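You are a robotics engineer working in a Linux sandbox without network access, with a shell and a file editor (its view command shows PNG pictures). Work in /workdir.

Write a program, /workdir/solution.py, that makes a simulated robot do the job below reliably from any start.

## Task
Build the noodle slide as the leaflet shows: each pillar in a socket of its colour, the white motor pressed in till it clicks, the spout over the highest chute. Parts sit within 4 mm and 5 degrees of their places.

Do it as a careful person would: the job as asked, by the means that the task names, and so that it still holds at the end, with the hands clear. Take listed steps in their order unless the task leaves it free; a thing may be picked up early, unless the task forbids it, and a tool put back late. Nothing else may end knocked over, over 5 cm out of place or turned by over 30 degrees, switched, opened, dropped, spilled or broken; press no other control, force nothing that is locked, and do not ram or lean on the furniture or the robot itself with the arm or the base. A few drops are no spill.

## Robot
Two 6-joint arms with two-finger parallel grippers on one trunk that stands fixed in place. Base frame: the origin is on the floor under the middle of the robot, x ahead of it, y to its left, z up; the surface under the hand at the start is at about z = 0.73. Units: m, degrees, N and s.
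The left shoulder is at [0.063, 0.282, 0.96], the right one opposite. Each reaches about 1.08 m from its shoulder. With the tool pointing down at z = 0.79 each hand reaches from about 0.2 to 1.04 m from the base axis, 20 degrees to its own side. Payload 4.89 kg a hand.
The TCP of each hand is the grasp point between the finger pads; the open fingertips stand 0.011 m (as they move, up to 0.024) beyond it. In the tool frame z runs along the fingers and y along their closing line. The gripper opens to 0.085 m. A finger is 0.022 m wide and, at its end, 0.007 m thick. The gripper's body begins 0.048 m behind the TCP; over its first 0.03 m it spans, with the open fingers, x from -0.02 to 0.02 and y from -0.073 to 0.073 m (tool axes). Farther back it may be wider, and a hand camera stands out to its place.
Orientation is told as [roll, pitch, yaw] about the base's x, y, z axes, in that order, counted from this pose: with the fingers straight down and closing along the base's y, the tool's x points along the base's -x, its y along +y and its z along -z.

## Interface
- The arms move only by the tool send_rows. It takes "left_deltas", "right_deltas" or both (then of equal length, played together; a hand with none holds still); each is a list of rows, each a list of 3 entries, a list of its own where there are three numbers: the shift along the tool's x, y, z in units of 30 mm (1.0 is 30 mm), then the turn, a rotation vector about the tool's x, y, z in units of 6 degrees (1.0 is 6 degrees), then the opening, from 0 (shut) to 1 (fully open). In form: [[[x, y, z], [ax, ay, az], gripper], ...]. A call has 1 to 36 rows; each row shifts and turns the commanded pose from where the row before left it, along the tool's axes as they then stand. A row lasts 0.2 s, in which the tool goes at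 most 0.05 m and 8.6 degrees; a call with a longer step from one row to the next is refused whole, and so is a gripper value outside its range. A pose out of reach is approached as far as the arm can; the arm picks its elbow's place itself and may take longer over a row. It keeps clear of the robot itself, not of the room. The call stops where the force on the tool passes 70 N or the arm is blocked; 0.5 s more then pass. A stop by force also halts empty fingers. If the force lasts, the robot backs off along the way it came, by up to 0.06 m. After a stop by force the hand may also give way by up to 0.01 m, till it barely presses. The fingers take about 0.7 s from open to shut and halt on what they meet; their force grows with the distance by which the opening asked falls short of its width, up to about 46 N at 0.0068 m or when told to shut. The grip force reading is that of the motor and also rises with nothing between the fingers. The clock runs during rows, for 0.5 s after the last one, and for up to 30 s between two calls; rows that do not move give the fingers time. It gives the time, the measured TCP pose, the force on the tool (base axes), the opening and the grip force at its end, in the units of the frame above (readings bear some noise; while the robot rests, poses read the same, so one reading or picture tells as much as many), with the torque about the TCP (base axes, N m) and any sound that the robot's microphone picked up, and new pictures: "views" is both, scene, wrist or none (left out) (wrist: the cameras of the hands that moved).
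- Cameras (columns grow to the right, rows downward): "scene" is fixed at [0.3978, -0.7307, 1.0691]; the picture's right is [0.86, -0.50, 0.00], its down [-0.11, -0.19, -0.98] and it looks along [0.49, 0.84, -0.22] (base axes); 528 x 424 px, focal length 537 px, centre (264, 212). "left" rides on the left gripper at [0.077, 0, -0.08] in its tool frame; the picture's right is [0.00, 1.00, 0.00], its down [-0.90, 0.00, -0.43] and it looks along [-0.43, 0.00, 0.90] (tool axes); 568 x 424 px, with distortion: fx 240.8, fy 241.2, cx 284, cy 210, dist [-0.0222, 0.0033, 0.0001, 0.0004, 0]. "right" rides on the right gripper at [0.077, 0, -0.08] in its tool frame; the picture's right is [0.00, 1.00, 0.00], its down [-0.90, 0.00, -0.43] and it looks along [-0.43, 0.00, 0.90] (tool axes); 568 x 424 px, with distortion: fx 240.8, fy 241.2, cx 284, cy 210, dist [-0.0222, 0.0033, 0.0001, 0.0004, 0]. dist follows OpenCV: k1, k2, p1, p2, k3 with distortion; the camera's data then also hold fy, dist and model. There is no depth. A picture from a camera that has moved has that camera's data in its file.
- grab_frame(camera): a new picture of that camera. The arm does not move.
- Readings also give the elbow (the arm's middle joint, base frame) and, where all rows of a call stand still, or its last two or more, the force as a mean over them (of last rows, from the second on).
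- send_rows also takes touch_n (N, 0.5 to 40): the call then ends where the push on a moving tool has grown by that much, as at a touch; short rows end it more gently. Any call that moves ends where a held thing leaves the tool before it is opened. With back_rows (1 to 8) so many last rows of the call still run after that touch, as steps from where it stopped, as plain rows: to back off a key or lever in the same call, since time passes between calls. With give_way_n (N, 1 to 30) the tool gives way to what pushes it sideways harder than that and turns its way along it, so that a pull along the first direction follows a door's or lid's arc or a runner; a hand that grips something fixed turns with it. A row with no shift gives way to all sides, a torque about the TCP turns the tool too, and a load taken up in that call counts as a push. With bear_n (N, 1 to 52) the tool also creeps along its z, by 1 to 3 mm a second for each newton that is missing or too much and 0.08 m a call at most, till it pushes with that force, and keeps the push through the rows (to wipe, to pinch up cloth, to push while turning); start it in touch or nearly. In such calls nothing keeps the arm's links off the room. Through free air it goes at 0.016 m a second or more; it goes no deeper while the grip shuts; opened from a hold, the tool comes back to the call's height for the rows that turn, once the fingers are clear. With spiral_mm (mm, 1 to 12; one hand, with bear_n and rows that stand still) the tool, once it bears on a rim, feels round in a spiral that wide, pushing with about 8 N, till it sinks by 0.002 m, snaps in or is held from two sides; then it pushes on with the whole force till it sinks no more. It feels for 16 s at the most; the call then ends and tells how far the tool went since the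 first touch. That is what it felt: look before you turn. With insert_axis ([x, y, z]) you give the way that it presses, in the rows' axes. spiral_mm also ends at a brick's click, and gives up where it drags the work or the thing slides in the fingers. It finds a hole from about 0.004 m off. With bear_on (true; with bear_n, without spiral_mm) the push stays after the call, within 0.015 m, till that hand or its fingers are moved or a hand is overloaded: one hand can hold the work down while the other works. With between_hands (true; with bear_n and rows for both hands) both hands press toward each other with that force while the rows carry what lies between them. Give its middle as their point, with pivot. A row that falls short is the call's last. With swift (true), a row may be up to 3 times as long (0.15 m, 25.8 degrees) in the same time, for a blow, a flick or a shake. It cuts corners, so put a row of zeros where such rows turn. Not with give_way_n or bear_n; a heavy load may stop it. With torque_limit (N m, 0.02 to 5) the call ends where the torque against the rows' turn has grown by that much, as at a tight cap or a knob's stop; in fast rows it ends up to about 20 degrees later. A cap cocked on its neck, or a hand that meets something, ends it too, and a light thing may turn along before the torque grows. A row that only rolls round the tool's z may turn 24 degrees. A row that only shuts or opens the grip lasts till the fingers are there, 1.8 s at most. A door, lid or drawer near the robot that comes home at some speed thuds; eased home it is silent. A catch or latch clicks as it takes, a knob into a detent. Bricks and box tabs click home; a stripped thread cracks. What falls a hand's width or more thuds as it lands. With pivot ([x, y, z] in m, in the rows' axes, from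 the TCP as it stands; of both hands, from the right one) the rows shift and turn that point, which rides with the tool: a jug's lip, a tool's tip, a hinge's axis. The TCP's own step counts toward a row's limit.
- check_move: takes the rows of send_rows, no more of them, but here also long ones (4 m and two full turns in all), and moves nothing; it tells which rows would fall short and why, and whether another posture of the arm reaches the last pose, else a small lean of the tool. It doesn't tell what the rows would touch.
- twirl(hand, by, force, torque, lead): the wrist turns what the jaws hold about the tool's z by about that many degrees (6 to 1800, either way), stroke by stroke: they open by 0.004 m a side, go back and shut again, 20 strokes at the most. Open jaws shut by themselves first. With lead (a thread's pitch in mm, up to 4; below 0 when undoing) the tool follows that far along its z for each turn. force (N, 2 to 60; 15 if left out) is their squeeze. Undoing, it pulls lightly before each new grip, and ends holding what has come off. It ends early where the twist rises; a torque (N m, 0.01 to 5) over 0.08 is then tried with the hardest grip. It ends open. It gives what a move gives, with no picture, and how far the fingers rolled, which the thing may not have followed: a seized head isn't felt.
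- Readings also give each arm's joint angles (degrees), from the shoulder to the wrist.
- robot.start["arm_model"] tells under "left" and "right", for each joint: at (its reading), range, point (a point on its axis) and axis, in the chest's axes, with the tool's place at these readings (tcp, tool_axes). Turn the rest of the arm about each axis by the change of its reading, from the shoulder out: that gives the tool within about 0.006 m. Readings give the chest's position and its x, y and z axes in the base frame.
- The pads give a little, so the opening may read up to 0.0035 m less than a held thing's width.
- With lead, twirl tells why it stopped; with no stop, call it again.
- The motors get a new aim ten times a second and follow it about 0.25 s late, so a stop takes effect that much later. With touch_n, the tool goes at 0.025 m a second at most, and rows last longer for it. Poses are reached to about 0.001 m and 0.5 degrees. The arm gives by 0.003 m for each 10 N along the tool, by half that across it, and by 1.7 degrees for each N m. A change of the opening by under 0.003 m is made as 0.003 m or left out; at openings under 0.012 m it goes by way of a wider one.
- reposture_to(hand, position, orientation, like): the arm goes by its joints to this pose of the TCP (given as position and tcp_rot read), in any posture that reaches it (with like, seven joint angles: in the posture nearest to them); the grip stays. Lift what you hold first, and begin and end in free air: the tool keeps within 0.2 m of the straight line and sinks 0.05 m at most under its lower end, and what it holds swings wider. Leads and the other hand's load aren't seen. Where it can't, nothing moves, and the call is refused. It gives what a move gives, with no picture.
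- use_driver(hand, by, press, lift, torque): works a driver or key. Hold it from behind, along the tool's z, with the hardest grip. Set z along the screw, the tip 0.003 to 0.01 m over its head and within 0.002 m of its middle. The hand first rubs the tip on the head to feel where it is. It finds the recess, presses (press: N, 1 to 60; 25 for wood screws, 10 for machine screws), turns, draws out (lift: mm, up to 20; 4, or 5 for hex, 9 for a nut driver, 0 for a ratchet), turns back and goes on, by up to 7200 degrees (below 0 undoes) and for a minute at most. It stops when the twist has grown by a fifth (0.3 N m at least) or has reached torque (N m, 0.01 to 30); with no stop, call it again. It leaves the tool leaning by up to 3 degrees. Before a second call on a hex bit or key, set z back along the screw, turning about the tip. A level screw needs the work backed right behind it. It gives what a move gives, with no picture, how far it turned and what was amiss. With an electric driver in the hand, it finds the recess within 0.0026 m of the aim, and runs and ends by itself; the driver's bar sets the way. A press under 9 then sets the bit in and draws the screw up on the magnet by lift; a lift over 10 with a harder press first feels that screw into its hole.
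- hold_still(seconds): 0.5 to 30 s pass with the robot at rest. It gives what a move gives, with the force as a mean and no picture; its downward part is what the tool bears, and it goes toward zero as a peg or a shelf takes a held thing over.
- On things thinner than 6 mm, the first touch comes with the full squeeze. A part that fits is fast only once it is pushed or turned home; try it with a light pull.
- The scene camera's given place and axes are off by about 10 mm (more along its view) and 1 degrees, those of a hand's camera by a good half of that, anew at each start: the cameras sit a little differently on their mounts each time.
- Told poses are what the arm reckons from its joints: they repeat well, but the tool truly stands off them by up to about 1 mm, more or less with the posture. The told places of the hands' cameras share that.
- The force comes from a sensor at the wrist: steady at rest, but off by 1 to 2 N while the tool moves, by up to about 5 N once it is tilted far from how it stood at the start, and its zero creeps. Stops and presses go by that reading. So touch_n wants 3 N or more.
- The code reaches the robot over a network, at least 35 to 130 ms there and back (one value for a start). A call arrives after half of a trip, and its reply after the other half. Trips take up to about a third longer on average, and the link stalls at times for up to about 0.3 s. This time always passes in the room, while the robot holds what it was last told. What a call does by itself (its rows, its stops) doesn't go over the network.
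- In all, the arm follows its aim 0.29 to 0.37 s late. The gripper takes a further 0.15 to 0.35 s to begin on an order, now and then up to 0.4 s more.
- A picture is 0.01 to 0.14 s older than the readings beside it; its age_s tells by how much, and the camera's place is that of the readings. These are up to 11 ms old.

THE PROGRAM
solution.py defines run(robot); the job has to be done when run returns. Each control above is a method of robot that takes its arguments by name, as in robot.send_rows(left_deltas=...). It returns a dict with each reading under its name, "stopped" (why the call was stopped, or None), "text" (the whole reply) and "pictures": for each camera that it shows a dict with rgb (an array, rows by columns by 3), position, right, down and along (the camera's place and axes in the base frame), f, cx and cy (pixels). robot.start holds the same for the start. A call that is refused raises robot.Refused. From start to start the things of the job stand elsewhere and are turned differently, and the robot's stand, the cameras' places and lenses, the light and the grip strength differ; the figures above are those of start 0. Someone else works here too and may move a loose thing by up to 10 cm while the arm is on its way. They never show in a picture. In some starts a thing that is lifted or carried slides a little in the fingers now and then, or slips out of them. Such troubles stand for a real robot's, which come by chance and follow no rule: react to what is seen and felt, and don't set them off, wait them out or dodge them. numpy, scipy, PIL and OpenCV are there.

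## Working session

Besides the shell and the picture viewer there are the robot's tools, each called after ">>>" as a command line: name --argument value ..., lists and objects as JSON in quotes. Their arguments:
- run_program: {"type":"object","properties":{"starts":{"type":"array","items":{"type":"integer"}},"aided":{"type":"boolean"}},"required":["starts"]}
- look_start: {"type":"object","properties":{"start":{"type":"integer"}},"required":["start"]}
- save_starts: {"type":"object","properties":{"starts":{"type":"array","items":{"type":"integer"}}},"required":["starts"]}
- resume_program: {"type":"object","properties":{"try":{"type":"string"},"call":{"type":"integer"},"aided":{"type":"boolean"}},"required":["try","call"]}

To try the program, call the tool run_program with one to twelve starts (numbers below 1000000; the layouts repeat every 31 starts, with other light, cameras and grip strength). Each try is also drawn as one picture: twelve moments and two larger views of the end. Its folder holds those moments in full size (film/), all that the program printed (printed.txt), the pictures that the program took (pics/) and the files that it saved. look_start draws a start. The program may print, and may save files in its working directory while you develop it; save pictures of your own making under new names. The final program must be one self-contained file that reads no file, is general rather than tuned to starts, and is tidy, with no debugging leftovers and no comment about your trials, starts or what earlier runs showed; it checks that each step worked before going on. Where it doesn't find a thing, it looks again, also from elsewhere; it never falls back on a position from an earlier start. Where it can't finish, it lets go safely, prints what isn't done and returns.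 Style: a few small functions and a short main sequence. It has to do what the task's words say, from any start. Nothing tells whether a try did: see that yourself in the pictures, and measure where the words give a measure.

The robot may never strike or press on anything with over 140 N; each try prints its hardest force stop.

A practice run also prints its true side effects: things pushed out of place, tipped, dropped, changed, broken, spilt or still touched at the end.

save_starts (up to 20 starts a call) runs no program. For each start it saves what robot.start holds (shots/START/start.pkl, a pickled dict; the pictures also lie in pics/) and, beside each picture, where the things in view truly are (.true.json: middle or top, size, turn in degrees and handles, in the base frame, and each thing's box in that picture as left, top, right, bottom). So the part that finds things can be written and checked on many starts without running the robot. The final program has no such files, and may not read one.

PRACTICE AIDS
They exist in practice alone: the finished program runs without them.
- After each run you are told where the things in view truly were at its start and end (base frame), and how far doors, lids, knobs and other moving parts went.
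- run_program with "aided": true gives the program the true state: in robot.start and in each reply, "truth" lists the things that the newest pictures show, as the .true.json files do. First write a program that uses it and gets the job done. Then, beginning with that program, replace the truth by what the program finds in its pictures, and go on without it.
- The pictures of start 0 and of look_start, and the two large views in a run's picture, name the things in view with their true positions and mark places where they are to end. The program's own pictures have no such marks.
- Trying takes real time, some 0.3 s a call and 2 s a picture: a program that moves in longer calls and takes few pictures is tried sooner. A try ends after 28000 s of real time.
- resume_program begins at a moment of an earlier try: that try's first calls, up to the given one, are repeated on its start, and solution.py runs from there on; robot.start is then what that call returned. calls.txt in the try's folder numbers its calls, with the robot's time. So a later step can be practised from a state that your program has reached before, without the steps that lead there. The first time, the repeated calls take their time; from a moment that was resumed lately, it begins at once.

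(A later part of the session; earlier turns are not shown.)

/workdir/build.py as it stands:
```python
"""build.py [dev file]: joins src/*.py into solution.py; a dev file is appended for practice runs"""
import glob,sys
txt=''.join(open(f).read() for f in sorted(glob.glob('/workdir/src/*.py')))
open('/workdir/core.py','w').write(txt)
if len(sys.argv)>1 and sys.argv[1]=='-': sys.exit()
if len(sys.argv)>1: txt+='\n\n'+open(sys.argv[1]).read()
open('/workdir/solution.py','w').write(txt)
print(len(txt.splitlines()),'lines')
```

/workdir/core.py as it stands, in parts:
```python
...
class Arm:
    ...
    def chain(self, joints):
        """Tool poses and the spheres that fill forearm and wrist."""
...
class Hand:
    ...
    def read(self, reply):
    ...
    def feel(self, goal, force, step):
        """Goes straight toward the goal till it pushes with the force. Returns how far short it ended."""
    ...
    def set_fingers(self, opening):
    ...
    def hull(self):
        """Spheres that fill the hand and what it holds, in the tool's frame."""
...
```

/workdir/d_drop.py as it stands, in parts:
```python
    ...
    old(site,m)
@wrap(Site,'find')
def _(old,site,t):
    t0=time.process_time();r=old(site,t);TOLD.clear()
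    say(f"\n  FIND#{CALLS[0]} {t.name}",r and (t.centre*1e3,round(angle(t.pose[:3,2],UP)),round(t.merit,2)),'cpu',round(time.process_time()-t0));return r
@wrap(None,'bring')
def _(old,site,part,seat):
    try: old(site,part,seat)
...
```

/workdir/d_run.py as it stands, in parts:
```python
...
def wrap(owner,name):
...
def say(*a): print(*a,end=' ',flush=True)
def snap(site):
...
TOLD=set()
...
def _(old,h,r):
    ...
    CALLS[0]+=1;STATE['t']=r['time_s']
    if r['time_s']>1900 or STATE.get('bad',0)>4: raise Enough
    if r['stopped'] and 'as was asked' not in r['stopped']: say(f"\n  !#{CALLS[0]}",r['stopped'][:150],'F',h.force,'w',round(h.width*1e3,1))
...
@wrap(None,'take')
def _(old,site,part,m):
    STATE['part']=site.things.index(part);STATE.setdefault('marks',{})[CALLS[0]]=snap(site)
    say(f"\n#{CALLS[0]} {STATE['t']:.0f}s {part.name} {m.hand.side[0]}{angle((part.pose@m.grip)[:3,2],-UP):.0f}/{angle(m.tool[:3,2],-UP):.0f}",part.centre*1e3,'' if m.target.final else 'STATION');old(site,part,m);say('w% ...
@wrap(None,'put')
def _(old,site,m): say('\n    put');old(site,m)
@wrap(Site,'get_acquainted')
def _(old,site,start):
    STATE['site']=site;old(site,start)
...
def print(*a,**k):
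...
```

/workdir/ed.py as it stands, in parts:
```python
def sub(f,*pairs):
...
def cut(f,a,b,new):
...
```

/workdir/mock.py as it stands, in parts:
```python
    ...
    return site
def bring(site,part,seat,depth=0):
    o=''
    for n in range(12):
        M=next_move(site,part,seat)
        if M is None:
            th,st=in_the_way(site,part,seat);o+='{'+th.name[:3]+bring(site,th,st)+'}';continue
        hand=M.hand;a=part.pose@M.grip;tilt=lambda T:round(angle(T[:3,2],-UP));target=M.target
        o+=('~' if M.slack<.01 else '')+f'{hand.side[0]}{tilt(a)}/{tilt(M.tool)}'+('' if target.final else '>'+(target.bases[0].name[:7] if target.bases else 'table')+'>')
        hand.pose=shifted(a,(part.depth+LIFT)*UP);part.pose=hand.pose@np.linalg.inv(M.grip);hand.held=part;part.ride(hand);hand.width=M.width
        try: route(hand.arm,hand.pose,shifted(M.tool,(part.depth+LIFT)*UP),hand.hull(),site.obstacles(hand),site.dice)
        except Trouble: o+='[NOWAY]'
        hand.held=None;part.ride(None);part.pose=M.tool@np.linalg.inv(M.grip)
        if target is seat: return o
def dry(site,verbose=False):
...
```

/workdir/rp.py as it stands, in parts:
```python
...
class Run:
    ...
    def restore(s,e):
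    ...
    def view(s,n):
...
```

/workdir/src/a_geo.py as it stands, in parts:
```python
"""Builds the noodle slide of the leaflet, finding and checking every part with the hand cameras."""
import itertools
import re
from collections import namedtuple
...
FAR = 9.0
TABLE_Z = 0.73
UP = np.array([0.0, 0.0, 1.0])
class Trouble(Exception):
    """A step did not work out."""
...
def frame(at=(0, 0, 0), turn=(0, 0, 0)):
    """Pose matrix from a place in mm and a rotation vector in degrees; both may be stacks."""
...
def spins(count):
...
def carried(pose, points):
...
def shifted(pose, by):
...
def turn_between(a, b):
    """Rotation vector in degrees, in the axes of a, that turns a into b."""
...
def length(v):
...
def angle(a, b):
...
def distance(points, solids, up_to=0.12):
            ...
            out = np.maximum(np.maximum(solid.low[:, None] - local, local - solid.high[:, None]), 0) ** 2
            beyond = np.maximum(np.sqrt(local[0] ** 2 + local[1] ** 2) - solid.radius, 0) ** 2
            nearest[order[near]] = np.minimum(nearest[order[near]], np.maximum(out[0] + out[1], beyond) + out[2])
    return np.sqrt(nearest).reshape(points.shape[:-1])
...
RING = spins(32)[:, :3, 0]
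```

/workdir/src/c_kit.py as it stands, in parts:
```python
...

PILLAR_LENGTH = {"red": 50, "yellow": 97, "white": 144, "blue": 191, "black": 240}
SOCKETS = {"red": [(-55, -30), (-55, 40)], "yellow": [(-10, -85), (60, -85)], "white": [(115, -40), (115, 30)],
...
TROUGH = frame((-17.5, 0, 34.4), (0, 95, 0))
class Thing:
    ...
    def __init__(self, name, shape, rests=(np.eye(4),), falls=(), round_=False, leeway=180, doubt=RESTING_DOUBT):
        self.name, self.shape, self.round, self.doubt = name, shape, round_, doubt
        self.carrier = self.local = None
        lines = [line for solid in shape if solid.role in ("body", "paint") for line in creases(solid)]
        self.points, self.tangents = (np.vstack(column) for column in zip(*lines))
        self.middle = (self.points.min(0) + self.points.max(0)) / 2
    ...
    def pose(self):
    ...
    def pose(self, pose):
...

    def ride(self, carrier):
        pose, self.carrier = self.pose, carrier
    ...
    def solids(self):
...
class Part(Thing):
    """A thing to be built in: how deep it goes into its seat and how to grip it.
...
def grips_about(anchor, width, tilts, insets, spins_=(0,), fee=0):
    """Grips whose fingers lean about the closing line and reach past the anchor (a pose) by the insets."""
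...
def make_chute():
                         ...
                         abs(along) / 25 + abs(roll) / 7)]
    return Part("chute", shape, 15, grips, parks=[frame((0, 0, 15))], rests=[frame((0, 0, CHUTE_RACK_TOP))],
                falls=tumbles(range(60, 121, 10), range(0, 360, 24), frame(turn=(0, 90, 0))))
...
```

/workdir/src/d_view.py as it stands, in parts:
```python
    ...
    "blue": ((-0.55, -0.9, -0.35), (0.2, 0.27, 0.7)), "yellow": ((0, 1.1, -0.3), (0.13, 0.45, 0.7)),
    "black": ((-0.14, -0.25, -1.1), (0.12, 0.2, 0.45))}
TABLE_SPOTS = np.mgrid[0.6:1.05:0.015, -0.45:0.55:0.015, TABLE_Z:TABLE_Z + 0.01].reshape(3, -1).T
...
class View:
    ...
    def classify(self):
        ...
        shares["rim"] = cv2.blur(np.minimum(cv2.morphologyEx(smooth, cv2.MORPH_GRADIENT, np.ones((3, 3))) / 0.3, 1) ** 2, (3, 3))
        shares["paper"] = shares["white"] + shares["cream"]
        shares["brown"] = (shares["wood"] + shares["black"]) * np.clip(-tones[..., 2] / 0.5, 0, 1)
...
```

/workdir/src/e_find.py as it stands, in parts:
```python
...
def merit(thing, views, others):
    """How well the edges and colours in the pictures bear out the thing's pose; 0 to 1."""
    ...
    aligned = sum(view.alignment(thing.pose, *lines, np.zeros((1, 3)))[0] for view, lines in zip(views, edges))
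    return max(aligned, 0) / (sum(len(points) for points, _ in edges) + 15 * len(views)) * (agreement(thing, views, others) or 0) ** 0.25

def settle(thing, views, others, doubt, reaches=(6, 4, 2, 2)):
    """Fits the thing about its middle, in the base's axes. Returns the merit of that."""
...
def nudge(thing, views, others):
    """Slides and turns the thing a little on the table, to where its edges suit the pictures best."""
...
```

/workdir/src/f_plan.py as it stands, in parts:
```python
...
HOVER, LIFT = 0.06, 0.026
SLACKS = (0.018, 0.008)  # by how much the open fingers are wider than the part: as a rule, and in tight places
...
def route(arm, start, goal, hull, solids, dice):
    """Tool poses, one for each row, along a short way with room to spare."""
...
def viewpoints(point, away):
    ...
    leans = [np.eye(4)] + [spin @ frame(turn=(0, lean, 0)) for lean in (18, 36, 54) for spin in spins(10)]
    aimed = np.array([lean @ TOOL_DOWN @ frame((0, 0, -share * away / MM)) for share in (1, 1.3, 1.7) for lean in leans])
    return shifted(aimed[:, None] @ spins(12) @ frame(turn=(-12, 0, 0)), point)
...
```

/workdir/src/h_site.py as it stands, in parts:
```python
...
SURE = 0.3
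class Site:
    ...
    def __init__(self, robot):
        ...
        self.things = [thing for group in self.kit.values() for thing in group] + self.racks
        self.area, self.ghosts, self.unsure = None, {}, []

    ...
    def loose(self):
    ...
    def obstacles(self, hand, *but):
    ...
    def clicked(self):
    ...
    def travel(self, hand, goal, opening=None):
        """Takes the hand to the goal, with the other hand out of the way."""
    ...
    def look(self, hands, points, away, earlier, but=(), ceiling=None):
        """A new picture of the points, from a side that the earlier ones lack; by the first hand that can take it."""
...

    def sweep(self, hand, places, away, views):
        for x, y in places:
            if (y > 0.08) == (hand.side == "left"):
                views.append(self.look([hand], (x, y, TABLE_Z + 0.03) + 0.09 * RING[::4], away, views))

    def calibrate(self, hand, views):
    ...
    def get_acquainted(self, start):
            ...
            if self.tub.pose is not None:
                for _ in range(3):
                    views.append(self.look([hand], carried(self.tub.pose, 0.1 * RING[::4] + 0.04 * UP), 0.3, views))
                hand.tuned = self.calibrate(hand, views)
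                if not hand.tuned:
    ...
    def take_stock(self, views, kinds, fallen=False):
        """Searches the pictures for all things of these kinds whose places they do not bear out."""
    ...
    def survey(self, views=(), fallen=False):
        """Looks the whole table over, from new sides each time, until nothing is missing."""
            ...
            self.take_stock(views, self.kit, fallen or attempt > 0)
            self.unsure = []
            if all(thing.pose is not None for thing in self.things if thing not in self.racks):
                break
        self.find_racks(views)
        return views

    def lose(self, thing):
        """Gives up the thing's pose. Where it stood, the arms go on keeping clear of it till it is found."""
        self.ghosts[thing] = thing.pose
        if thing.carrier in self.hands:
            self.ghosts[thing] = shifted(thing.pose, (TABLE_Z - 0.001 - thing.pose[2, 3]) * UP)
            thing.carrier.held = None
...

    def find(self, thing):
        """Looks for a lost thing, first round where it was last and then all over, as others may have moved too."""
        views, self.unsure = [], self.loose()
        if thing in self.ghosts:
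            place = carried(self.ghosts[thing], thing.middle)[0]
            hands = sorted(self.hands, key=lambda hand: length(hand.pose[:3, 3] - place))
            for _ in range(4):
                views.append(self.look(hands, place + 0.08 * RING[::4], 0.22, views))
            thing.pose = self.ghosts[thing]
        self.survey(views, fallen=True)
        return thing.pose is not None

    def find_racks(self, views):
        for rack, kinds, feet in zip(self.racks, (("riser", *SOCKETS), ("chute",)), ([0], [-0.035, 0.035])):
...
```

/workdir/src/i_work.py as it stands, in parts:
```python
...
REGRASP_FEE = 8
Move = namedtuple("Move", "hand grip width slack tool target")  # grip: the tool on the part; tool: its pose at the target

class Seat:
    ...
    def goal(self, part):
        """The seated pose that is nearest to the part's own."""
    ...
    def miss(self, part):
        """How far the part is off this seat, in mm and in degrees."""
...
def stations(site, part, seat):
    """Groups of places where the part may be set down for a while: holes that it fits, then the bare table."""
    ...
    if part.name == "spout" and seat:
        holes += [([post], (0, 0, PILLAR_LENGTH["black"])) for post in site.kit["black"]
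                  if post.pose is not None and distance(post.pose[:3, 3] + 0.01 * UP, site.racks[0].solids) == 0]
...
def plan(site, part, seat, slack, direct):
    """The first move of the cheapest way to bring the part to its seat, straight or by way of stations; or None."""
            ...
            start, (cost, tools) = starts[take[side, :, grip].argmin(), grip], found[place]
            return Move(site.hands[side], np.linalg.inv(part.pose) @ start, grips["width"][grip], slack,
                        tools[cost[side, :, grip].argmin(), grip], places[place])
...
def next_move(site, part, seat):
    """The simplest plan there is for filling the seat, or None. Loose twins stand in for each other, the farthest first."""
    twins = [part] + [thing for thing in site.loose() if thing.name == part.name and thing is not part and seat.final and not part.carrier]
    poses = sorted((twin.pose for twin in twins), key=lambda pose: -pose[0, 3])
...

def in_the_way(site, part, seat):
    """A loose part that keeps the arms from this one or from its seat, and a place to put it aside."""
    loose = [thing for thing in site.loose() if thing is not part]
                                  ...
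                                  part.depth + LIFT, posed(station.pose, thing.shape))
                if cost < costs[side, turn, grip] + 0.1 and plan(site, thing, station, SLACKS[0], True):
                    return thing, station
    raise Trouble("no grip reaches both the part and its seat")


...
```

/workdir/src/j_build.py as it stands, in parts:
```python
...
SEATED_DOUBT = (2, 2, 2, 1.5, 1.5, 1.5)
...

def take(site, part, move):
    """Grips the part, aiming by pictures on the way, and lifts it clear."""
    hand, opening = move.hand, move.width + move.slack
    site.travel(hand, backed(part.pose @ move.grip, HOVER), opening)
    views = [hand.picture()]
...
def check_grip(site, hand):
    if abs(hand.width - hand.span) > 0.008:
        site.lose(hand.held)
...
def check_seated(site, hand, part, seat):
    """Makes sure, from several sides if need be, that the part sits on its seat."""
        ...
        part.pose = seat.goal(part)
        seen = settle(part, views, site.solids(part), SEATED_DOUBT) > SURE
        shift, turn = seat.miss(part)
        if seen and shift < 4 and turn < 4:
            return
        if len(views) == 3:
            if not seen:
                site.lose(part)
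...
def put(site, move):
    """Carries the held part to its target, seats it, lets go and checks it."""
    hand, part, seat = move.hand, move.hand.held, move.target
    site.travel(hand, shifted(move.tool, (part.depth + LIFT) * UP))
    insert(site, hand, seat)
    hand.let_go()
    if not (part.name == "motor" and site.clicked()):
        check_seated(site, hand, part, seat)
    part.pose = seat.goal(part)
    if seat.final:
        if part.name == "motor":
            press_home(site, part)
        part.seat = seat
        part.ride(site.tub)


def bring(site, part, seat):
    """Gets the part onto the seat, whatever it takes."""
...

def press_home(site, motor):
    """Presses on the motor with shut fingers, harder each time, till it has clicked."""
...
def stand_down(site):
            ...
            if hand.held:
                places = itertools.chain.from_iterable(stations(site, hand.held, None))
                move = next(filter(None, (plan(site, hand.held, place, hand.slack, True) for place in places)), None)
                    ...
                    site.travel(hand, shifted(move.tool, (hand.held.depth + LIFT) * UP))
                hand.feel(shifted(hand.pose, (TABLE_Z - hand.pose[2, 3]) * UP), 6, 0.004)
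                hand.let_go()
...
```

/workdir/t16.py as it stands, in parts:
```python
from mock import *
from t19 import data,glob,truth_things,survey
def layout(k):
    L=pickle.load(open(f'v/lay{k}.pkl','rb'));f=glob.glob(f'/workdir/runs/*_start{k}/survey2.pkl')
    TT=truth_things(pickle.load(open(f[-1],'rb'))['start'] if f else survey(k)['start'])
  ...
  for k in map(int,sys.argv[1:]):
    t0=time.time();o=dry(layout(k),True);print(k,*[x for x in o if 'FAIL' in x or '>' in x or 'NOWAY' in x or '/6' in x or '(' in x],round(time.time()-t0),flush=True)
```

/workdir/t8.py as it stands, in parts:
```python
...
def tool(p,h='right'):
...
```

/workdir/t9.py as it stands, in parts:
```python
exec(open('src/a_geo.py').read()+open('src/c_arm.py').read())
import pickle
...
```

```bash
cd /workdir && cat > /tmp/e1.py <<'E'
from ed import *
sub('src/a_geo.py','import itertools\n','import contextlib\nimport itertools\n',
"""            beyond = np.maximum(np.sqrt(local[0] ** 2 + local[1] ** 2) - solid.radius, 0) ** 2
""","""            radial = np.sqrt(local[0] ** 2 + local[1] ** 2)
            beyond = (radial - np.clip(radial, solid.bore, solid.radius)) ** 2
""")
sub('src/c_kit.py','"black": 240}','"black": 238}',
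"""    return Part("chute", shape""","""    grips += grips_about(TROUGH @ frame((-6.2, 0, -91.8), (0, -90, 0)), 4.4, (0, 15, 30, 37), [12], (90, 270), 10)
    return Part("chute", shape""",
"""        self.carrier = self.local = None
""","""        self.carrier = self.local = None
        self.merit = 0.0
""")
sub('src/d_view.py','''    "black": ((-0.14, -0.25, -1.1), (0.12, 0.2, 0.45))}''','''    "black": ((-0.14, -0.25, -1.1), (0.12, 0.2, 0.45)), "white in daylight": ((-0.25, -0.62, 0.2), (0.08, 0.15, 0.5))}''',
'''        shares["paper"]''','''        shares["white"] += shares.pop("white in daylight")
        shares["paper"]''')
sub('src/f_plan.py','for share in (1, 1.3, 1.7) for','for share in (1, 1.3, 1.7, 2.3) for')
sub('src/h_site.py',
'self.area, self.ghosts, self.unsure = None, {}, []','self.area, self.ghosts, self.lost, self.unsure = None, {}, [], []',
"""                views.append(self.look([hand], (x, y, TABLE_Z + 0.03) + 0.09 * RING[::4], away, views))
""","""                self.look_round([hand], (x, y, TABLE_Z + 0.03), away, views)
""",
"""    def sweep(self""","""    def look_round(self, hands, place, away, views, count=1):
        \"\"\"Adds pictures of a place and its surroundings to the views, as far as they can be had.\"\"\"
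        for _ in range(count):
            with contextlib.suppress(Trouble):
                views.append(self.look(hands, place + 0.09 * RING[::4], away, views))

    def nearest_hands(self, place):
        return sorted(self.hands, key=lambda hand: hand.held is not None or length(hand.pose[:3, 3] - place) / FAR)

    def sweep(self""",
"""                for _ in range(3):
                    views.append(self.look([hand], carried(self.tub.pose, 0.1 * RING[::4] + 0.04 * UP), 0.3, views))
""","""                self.look_round([hand], self.tub.pose[:3, 3] + 0.04 * UP, 0.3, views, 3)
""",
"""            self.unsure = []
            if all(thing.pose is not None for thing in self.things if thing not in self.racks):
                break
""","""            self.unsure = []
            doubtful = [part for part in self.loose() if part.merit < SURE]
            for part in doubtful:
                self.look_round(self.nearest_hands(part.centre), part.centre, 0.17, views, 3)
            if doubtful:
                self.take_stock(views, self.kit, fallen or attempt > 0)
            if all(thing.pose is not None for thing in self.things if thing not in self.racks):
                break
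""",
"""        self.ghosts[thing] = thing.pose
""","""        self.ghosts[thing] = thing.pose
        self.lost.append(thing)
""")
cut('src/h_site.py','    def find(self','    def find_racks','''    def find(self, thing):
        """Looks for a lost thing, first round where it was last and then all over, as others may have moved too."""
        views, self.unsure = [], self.loose()
        if thing in self.ghosts:
            place = carried(self.ghosts[thing], thing.middle)[0]
            self.look_round(self.nearest_hands(place), place, 0.22, views, 4)
            turned = self.ghosts[thing] @ spins(1 if thing.round or not views else 72)
            thing.pose = max(turned, key=lambda pose: merit(thing.moved(pose), views, self.solids(thing)))
        self.survey(views, fallen=True)
        self.lost = []

''')
sub('src/c_kit.py','''    def ride(self''','''    def moved(self, pose):
        self.pose = pose
        return self

    def ride(self''')
sub('src/e_find.py','/ (sum(len(points) for points, _ in edges) + 15 * len(views)) *','/ sum([len(points) + 15 for points, _ in edges], 1e-9) *')
sub('src/i_work.py','"hand grip width','"part hand grip width','Move(site.hands[side]','Move(part, site.hands[side]',
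'(0, 0, PILLAR_LENGTH["black"])) for post in site.kit','(0, 0, PILLAR_LENGTH["black"] + 5)) for post in site.kit',
'''def in_the_way(site, part, seat):
    """A loose part that keeps the arms from this one or from its seat, and a place to put it aside."""''',
'''def parking(site, part):
    """A move that sets a held part down anywhere."""
    for station in itertools.chain.from_iterable(stations(site, part, None)):
        for slack in SLACKS:
            move = plan(site, part, station, slack, True)
            if move:
                return move
    raise Trouble("no place to set it down")


def clearing(site, part, seat):
    """A move that puts aside a loose part which keeps the arms from this one or from its seat."""''',
'''                if cost < costs[side, turn, grip] + 0.1 and plan(site, thing, station, SLACKS[0], True):
                    return thing, station
    raise Trouble("no grip reaches both the part and its seat")
''','''                move = cost[0] < costs[side, turn, grip] + 0.1 and plan(site, thing, station, SLACKS[0], True)
                if move:
                    return move
    raise Trouble("no grip reaches both the part and its seat")


def choose(site, part, seat):
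    """The move that comes next in bringing the part to its seat."""
    held = next((hand.held for hand in site.hands if hand.held), None)
    move = next_move(site, part, seat) if held in (None, part) else None
    return move or (parking(site, held) if held else clearing(site, part, seat))
''',
' and thing is not part and seat.final and not part.carrier]',' and thing is not part and not part.carrier]')
sub('src/j_build.py','''def take(site, part, move):''','''def take(site, move):''',
'''    hand, opening = move.hand, move.width + move.slack
''','''    hand, part, opening = move.hand, move.part, move.width + move.slack
''',
'''    if abs(hand.width - hand.span) > 0.008:''','''    if abs(hand.width - hand.span) > min(0.008, hand.span - 0.0005):''',
'''        seen = settle(part, views, site.solids(part), SEATED_DOUBT) > SURE
        shift, turn = seat.miss(part)
        if seen and shift < 4 and turn < 4:
            return
        if len(views) == 3:
''','''        if not seat.bases and len(views) > 1:
            nudge(part, views, site.solids(part))
        seen = settle(part, views, site.solids(part), SEATED_DOUBT) > SURE
        if seen and max(seat.miss(part)) < 4:
            part.pose = seat.goal(part)
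            return
        if len(views) == 3:
            if seen and not seat.final:
                return
''',
'''    hand, part, seat = move.hand, move.hand.held, move.target
''','''    hand, part, seat = move.hand, move.part, move.target
''',
'''    if not (part.name == "motor" and site.clicked()):
        check_seated(site, hand, part, seat)
    part.pose = seat.goal(part)
    if seat.final:
        if part.name == "motor":
            press_home(site, part)
        part.seat = seat
''','''    if not (part.name == "motor" and site.clicked()):
        check_seated(site, hand, part, seat)
    if seat.final:
        part.pose, part.seat = seat.goal(part), seat
        if part.name == "motor":
            press_home(site, part)
''')
cut('src/j_build.py','def bring(','def press_home','''def held_as_planned(move):
    slip = move.part.local @ move.grip
    return length(slip[:3, 3]) < 0.003 and length(turn_between(np.eye(4), slip)) < 3


def account_for(site, part):
    """Notes what has left the fingers and looks for whatever is missing. Tells whether the part and the tub are there."""
    for hand in site.hands:
        if hand.held:
            with contextlib.suppress(Trouble):
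                check_grip(site, hand)
    missing = [thing for thing in (site.tub, *site.lost, part) if thing.pose is None]
    if missing:
        site.find(missing[0])
    return site.tub.pose is not None and part.pose is not None


def bring(site, part, seat):
    """Gets the part onto its seat, trying other grips and ways when something fails."""
    troubles = 0
    for moves in range(30):
        if troubles == 8 or not account_for(site, part):
            break
        try:
            move = choose(site, part, seat)
            if not move.hand.held:
                take(site, move)
            if held_as_planned(move):
                put(site, move)
                if move.target is seat:
                    return
        except Trouble as trouble:
            troubles += 1
            print(f"{part.name}: {trouble}")
        part.grips["fee"] += site.dice.uniform(0, 0.5 * troubles + 0.1 * moves, len(part.grips))
    raise Trouble(f"the {part.name} could not be placed")


''')
cut('src/j_build.py','''                places = itertools''','''                hand.feel(shifted(hand.pose, (TABLE_Z''','''                with contextlib.suppress(Trouble):
                    site.travel(hand, shifted(parking(site, hand.held).tool, (hand.held.depth + LIFT) * UP))
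''')
sub('d_run.py','''def _(old,site,part,m):
''','''def _(old,site,m):
    part=m.part
''','old(site,part,m)','old(site,m)',"r['time_s']>1900 or STATE.get('bad',0)>4","r['time_s']>2200 or STATE.get('bad',0)>6",
"""@wrap(Site,'get_acq""","""@wrap(Site,'find')
def _(old,site,t):
    t0=time.process_time();STATE['marks'][CALLS[0]]=snap(site);old(site,t);TOLD.clear();STATE['marks'][CALLS[0]]=snap(site)
    say(f"\\n  FIND#{CALLS[0]} {t.name}",t.pose is not None and (t.centre*1e3,round(angle(t.pose[:3,2],UP)),round(t.merit,2)),'cpu',round(time.process_time()-t0))
@wrap(Site,'get_acq""")
cut('mock.py','def bring(','def dry','''def bring(site,part,seat,depth=0):
    o='';P=part
    for n in range(14):
        M=choose(site,P,seat);part=M.part
        hand=M.hand;a=part.pose@M.grip;tilt=lambda T:round(angle(T[:3,2],-UP));target=M.target
        o+=('' if part is P else '{'+part.name[:3])+('~' if M.slack<.01 else '')+('WALL' if M.width<.01 else '')+f'{hand.side[0]}{tilt(a)}/{tilt(M.tool)}'+('' if target.final else '>'+(target.bases[0].name[:7] if target.bases else 'table')+'>')
        hand.pose=shifted(a,(part.depth+LIFT)*UP);part.pose=hand.pose@np.linalg.inv(M.grip);hand.held=part;part.ride(hand);hand.width=M.width
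        try: route(hand.arm,hand.pose,shifted(M.tool,(part.depth+LIFT)*UP),hand.hull(),site.obstacles(hand),site.dice)
        except Trouble: o+='[NOWAY]'
        hand.held=None;part.ride(None);part.pose=M.tool@np.linalg.inv(M.grip)
        if target is seat: return o
    raise Trouble
''')
sub('t16.py',"'FAIL' in x","'FAIL' in x or 'WALL' in x")
E
PYTHONPATH=. python /tmp/e1.py && python build.py - && cat > t49.py <<'E'
from rp import *
c=make_chute();print(len(c.grips),(c.grips['width']<.01).sum(),c.grips['fee'][c.grips['width']<.01])
for name in sys.argv[1:]:
    R=Run(name);first=min(R.marks);V=[R.view(n) for n in sorted(R.log) if n<=first][:20]
    R.restore(R.marks[first]);s=R.site;old=[t.pose for t in s.things]
    for t in s.things[1:]: t.pose=None
    s.take_stock(V,s.kit)
    print(name,*[f"{t.name[:3]}{int(t.merit*100) if t.pose is not None else '--'}" for t in s.things[1:-2]],s.kit['spout'][0].centre)
E
export OMP_NUM_THREADS=1; python t49.py 019_start20 019_start61 019_start21
```

```text
719 10 [10.   10.18 10.18 10.73 10.73 10.   10.18 10.18 10.73 10.73]
019_start20 lea45 bla34 blu48 blu38 whi51 whi40 yel49 yel43 dis47 red50 red49 chu60 chu59 chu58 chu56 ris49 ris46 mot52 bas59 spo40 [ 0.57 -0.3   0.74]
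019_start61 lea53 bla38 blu46 blu38 whi46 whi44 yel47 yel39 dis49 red51 red42 chu59 chu57 chu57 chu53 ris42 ris22 mot49 bas50 spo44 [ 0.64 -0.18  0.74]
019_start21 lea28 bla42 blu48 blu45 whi51 whi48 yel45 yel43 dis64 red40 red35 chu61 chu56 chu56 chu55 ris44 ris44 mot44 bas57 spo35 [ 0.52 -0.33  0.74]
```

```bash
cd /workdir && cat > d_drop.py <<'E'

# ---- dev: stand-in for slips, the fingers open on the way
@wrap(None,'put')
def _(old,site,m):
    part=m.hand.held;rng=STATE.setdefault('rng',np.random.default_rng(int(site.tub.pose[0,3]*1e5)))
    if m.target.final and part not in STATE.setdefault('seen',[]):
        STATE['seen'].append(part)
        if rng.random()<DROP_P.get(part.name.split()[-1],0):
            hand=m.hand;poses=route(hand.arm,hand.pose,shifted(m.tool,(part.depth+LIFT)*UP),hand.hull(),site.obstacles(hand),site.dice) if length(site.hands[hand is site.hands[0]].pose[:3,3]-site.hands[hand is site.hands[0]].home[:3,3])<.02 else None
            if poses:
                k=0 if rng.random()<.6 else int(rng.integers(1,max(min(len(poses)-4,18),2)));P=np.array([hand.pose,*poses[:k+4]])
                sh=np.einsum("ni,nij->nj",np.diff(P[:,:3,3],axis=0),P[:-1,:3,:3])/.03;tu=turn_between(P[:-1],P[1:])/6
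                hand.read(hand.robot.send_rows(**{hand.side+'_deltas':[[a,b,0 if i<k else min((hand.span+.012)/.085,1)] for i,(a,b) in enumerate(zip(sh.tolist(),tu.tolist()))]}))
                hand.set_fingers(0);say(f"\n  DROP#{CALLS[0]} {part.name} row {k}/{len(poses)} at",part.centre*1e3);STATE['bad']=STATE.get('bad',0)-2
                raise Trouble('dropped')
    old(site,m)
DROP_P=dict(basket=.5,motor=.5,pillar=.3,chute=.4,riser=.4,spout=.5,dish=.6)
E
cat d_run.py d_drop.py | sed "s/>2200/>2600/" > d_tmp.py; python build.py d_tmp.py; cp solution.py keep_020.py; python -c "import ast;ast.parse(open('solution.py').read())"; python -m pyflakes core.py 2>/dev/null; export OMP_NUM_THREADS=1; timeout 500 python t16.py 30 12
```

```text
1794 lines
30 red:{blar7/7>table>{blur7/7>table>{blur7/7>table>{whir0/0>table>{whir7/7>table>{risr0/0>pillar >{risr65/25>table>r45/45>pillar >r15/15(50s) ris:l60/60 ris:r25/65>pillar >l30/30 spo:l40/50>riser>l45/45(12s) 86
12 red:{blur7/7>pillar >r38/38(11s) ris:l65/65 spo:{blar15/15>pillar >r40/40>table>l40/50>riser>l15/15(24s) 56
```

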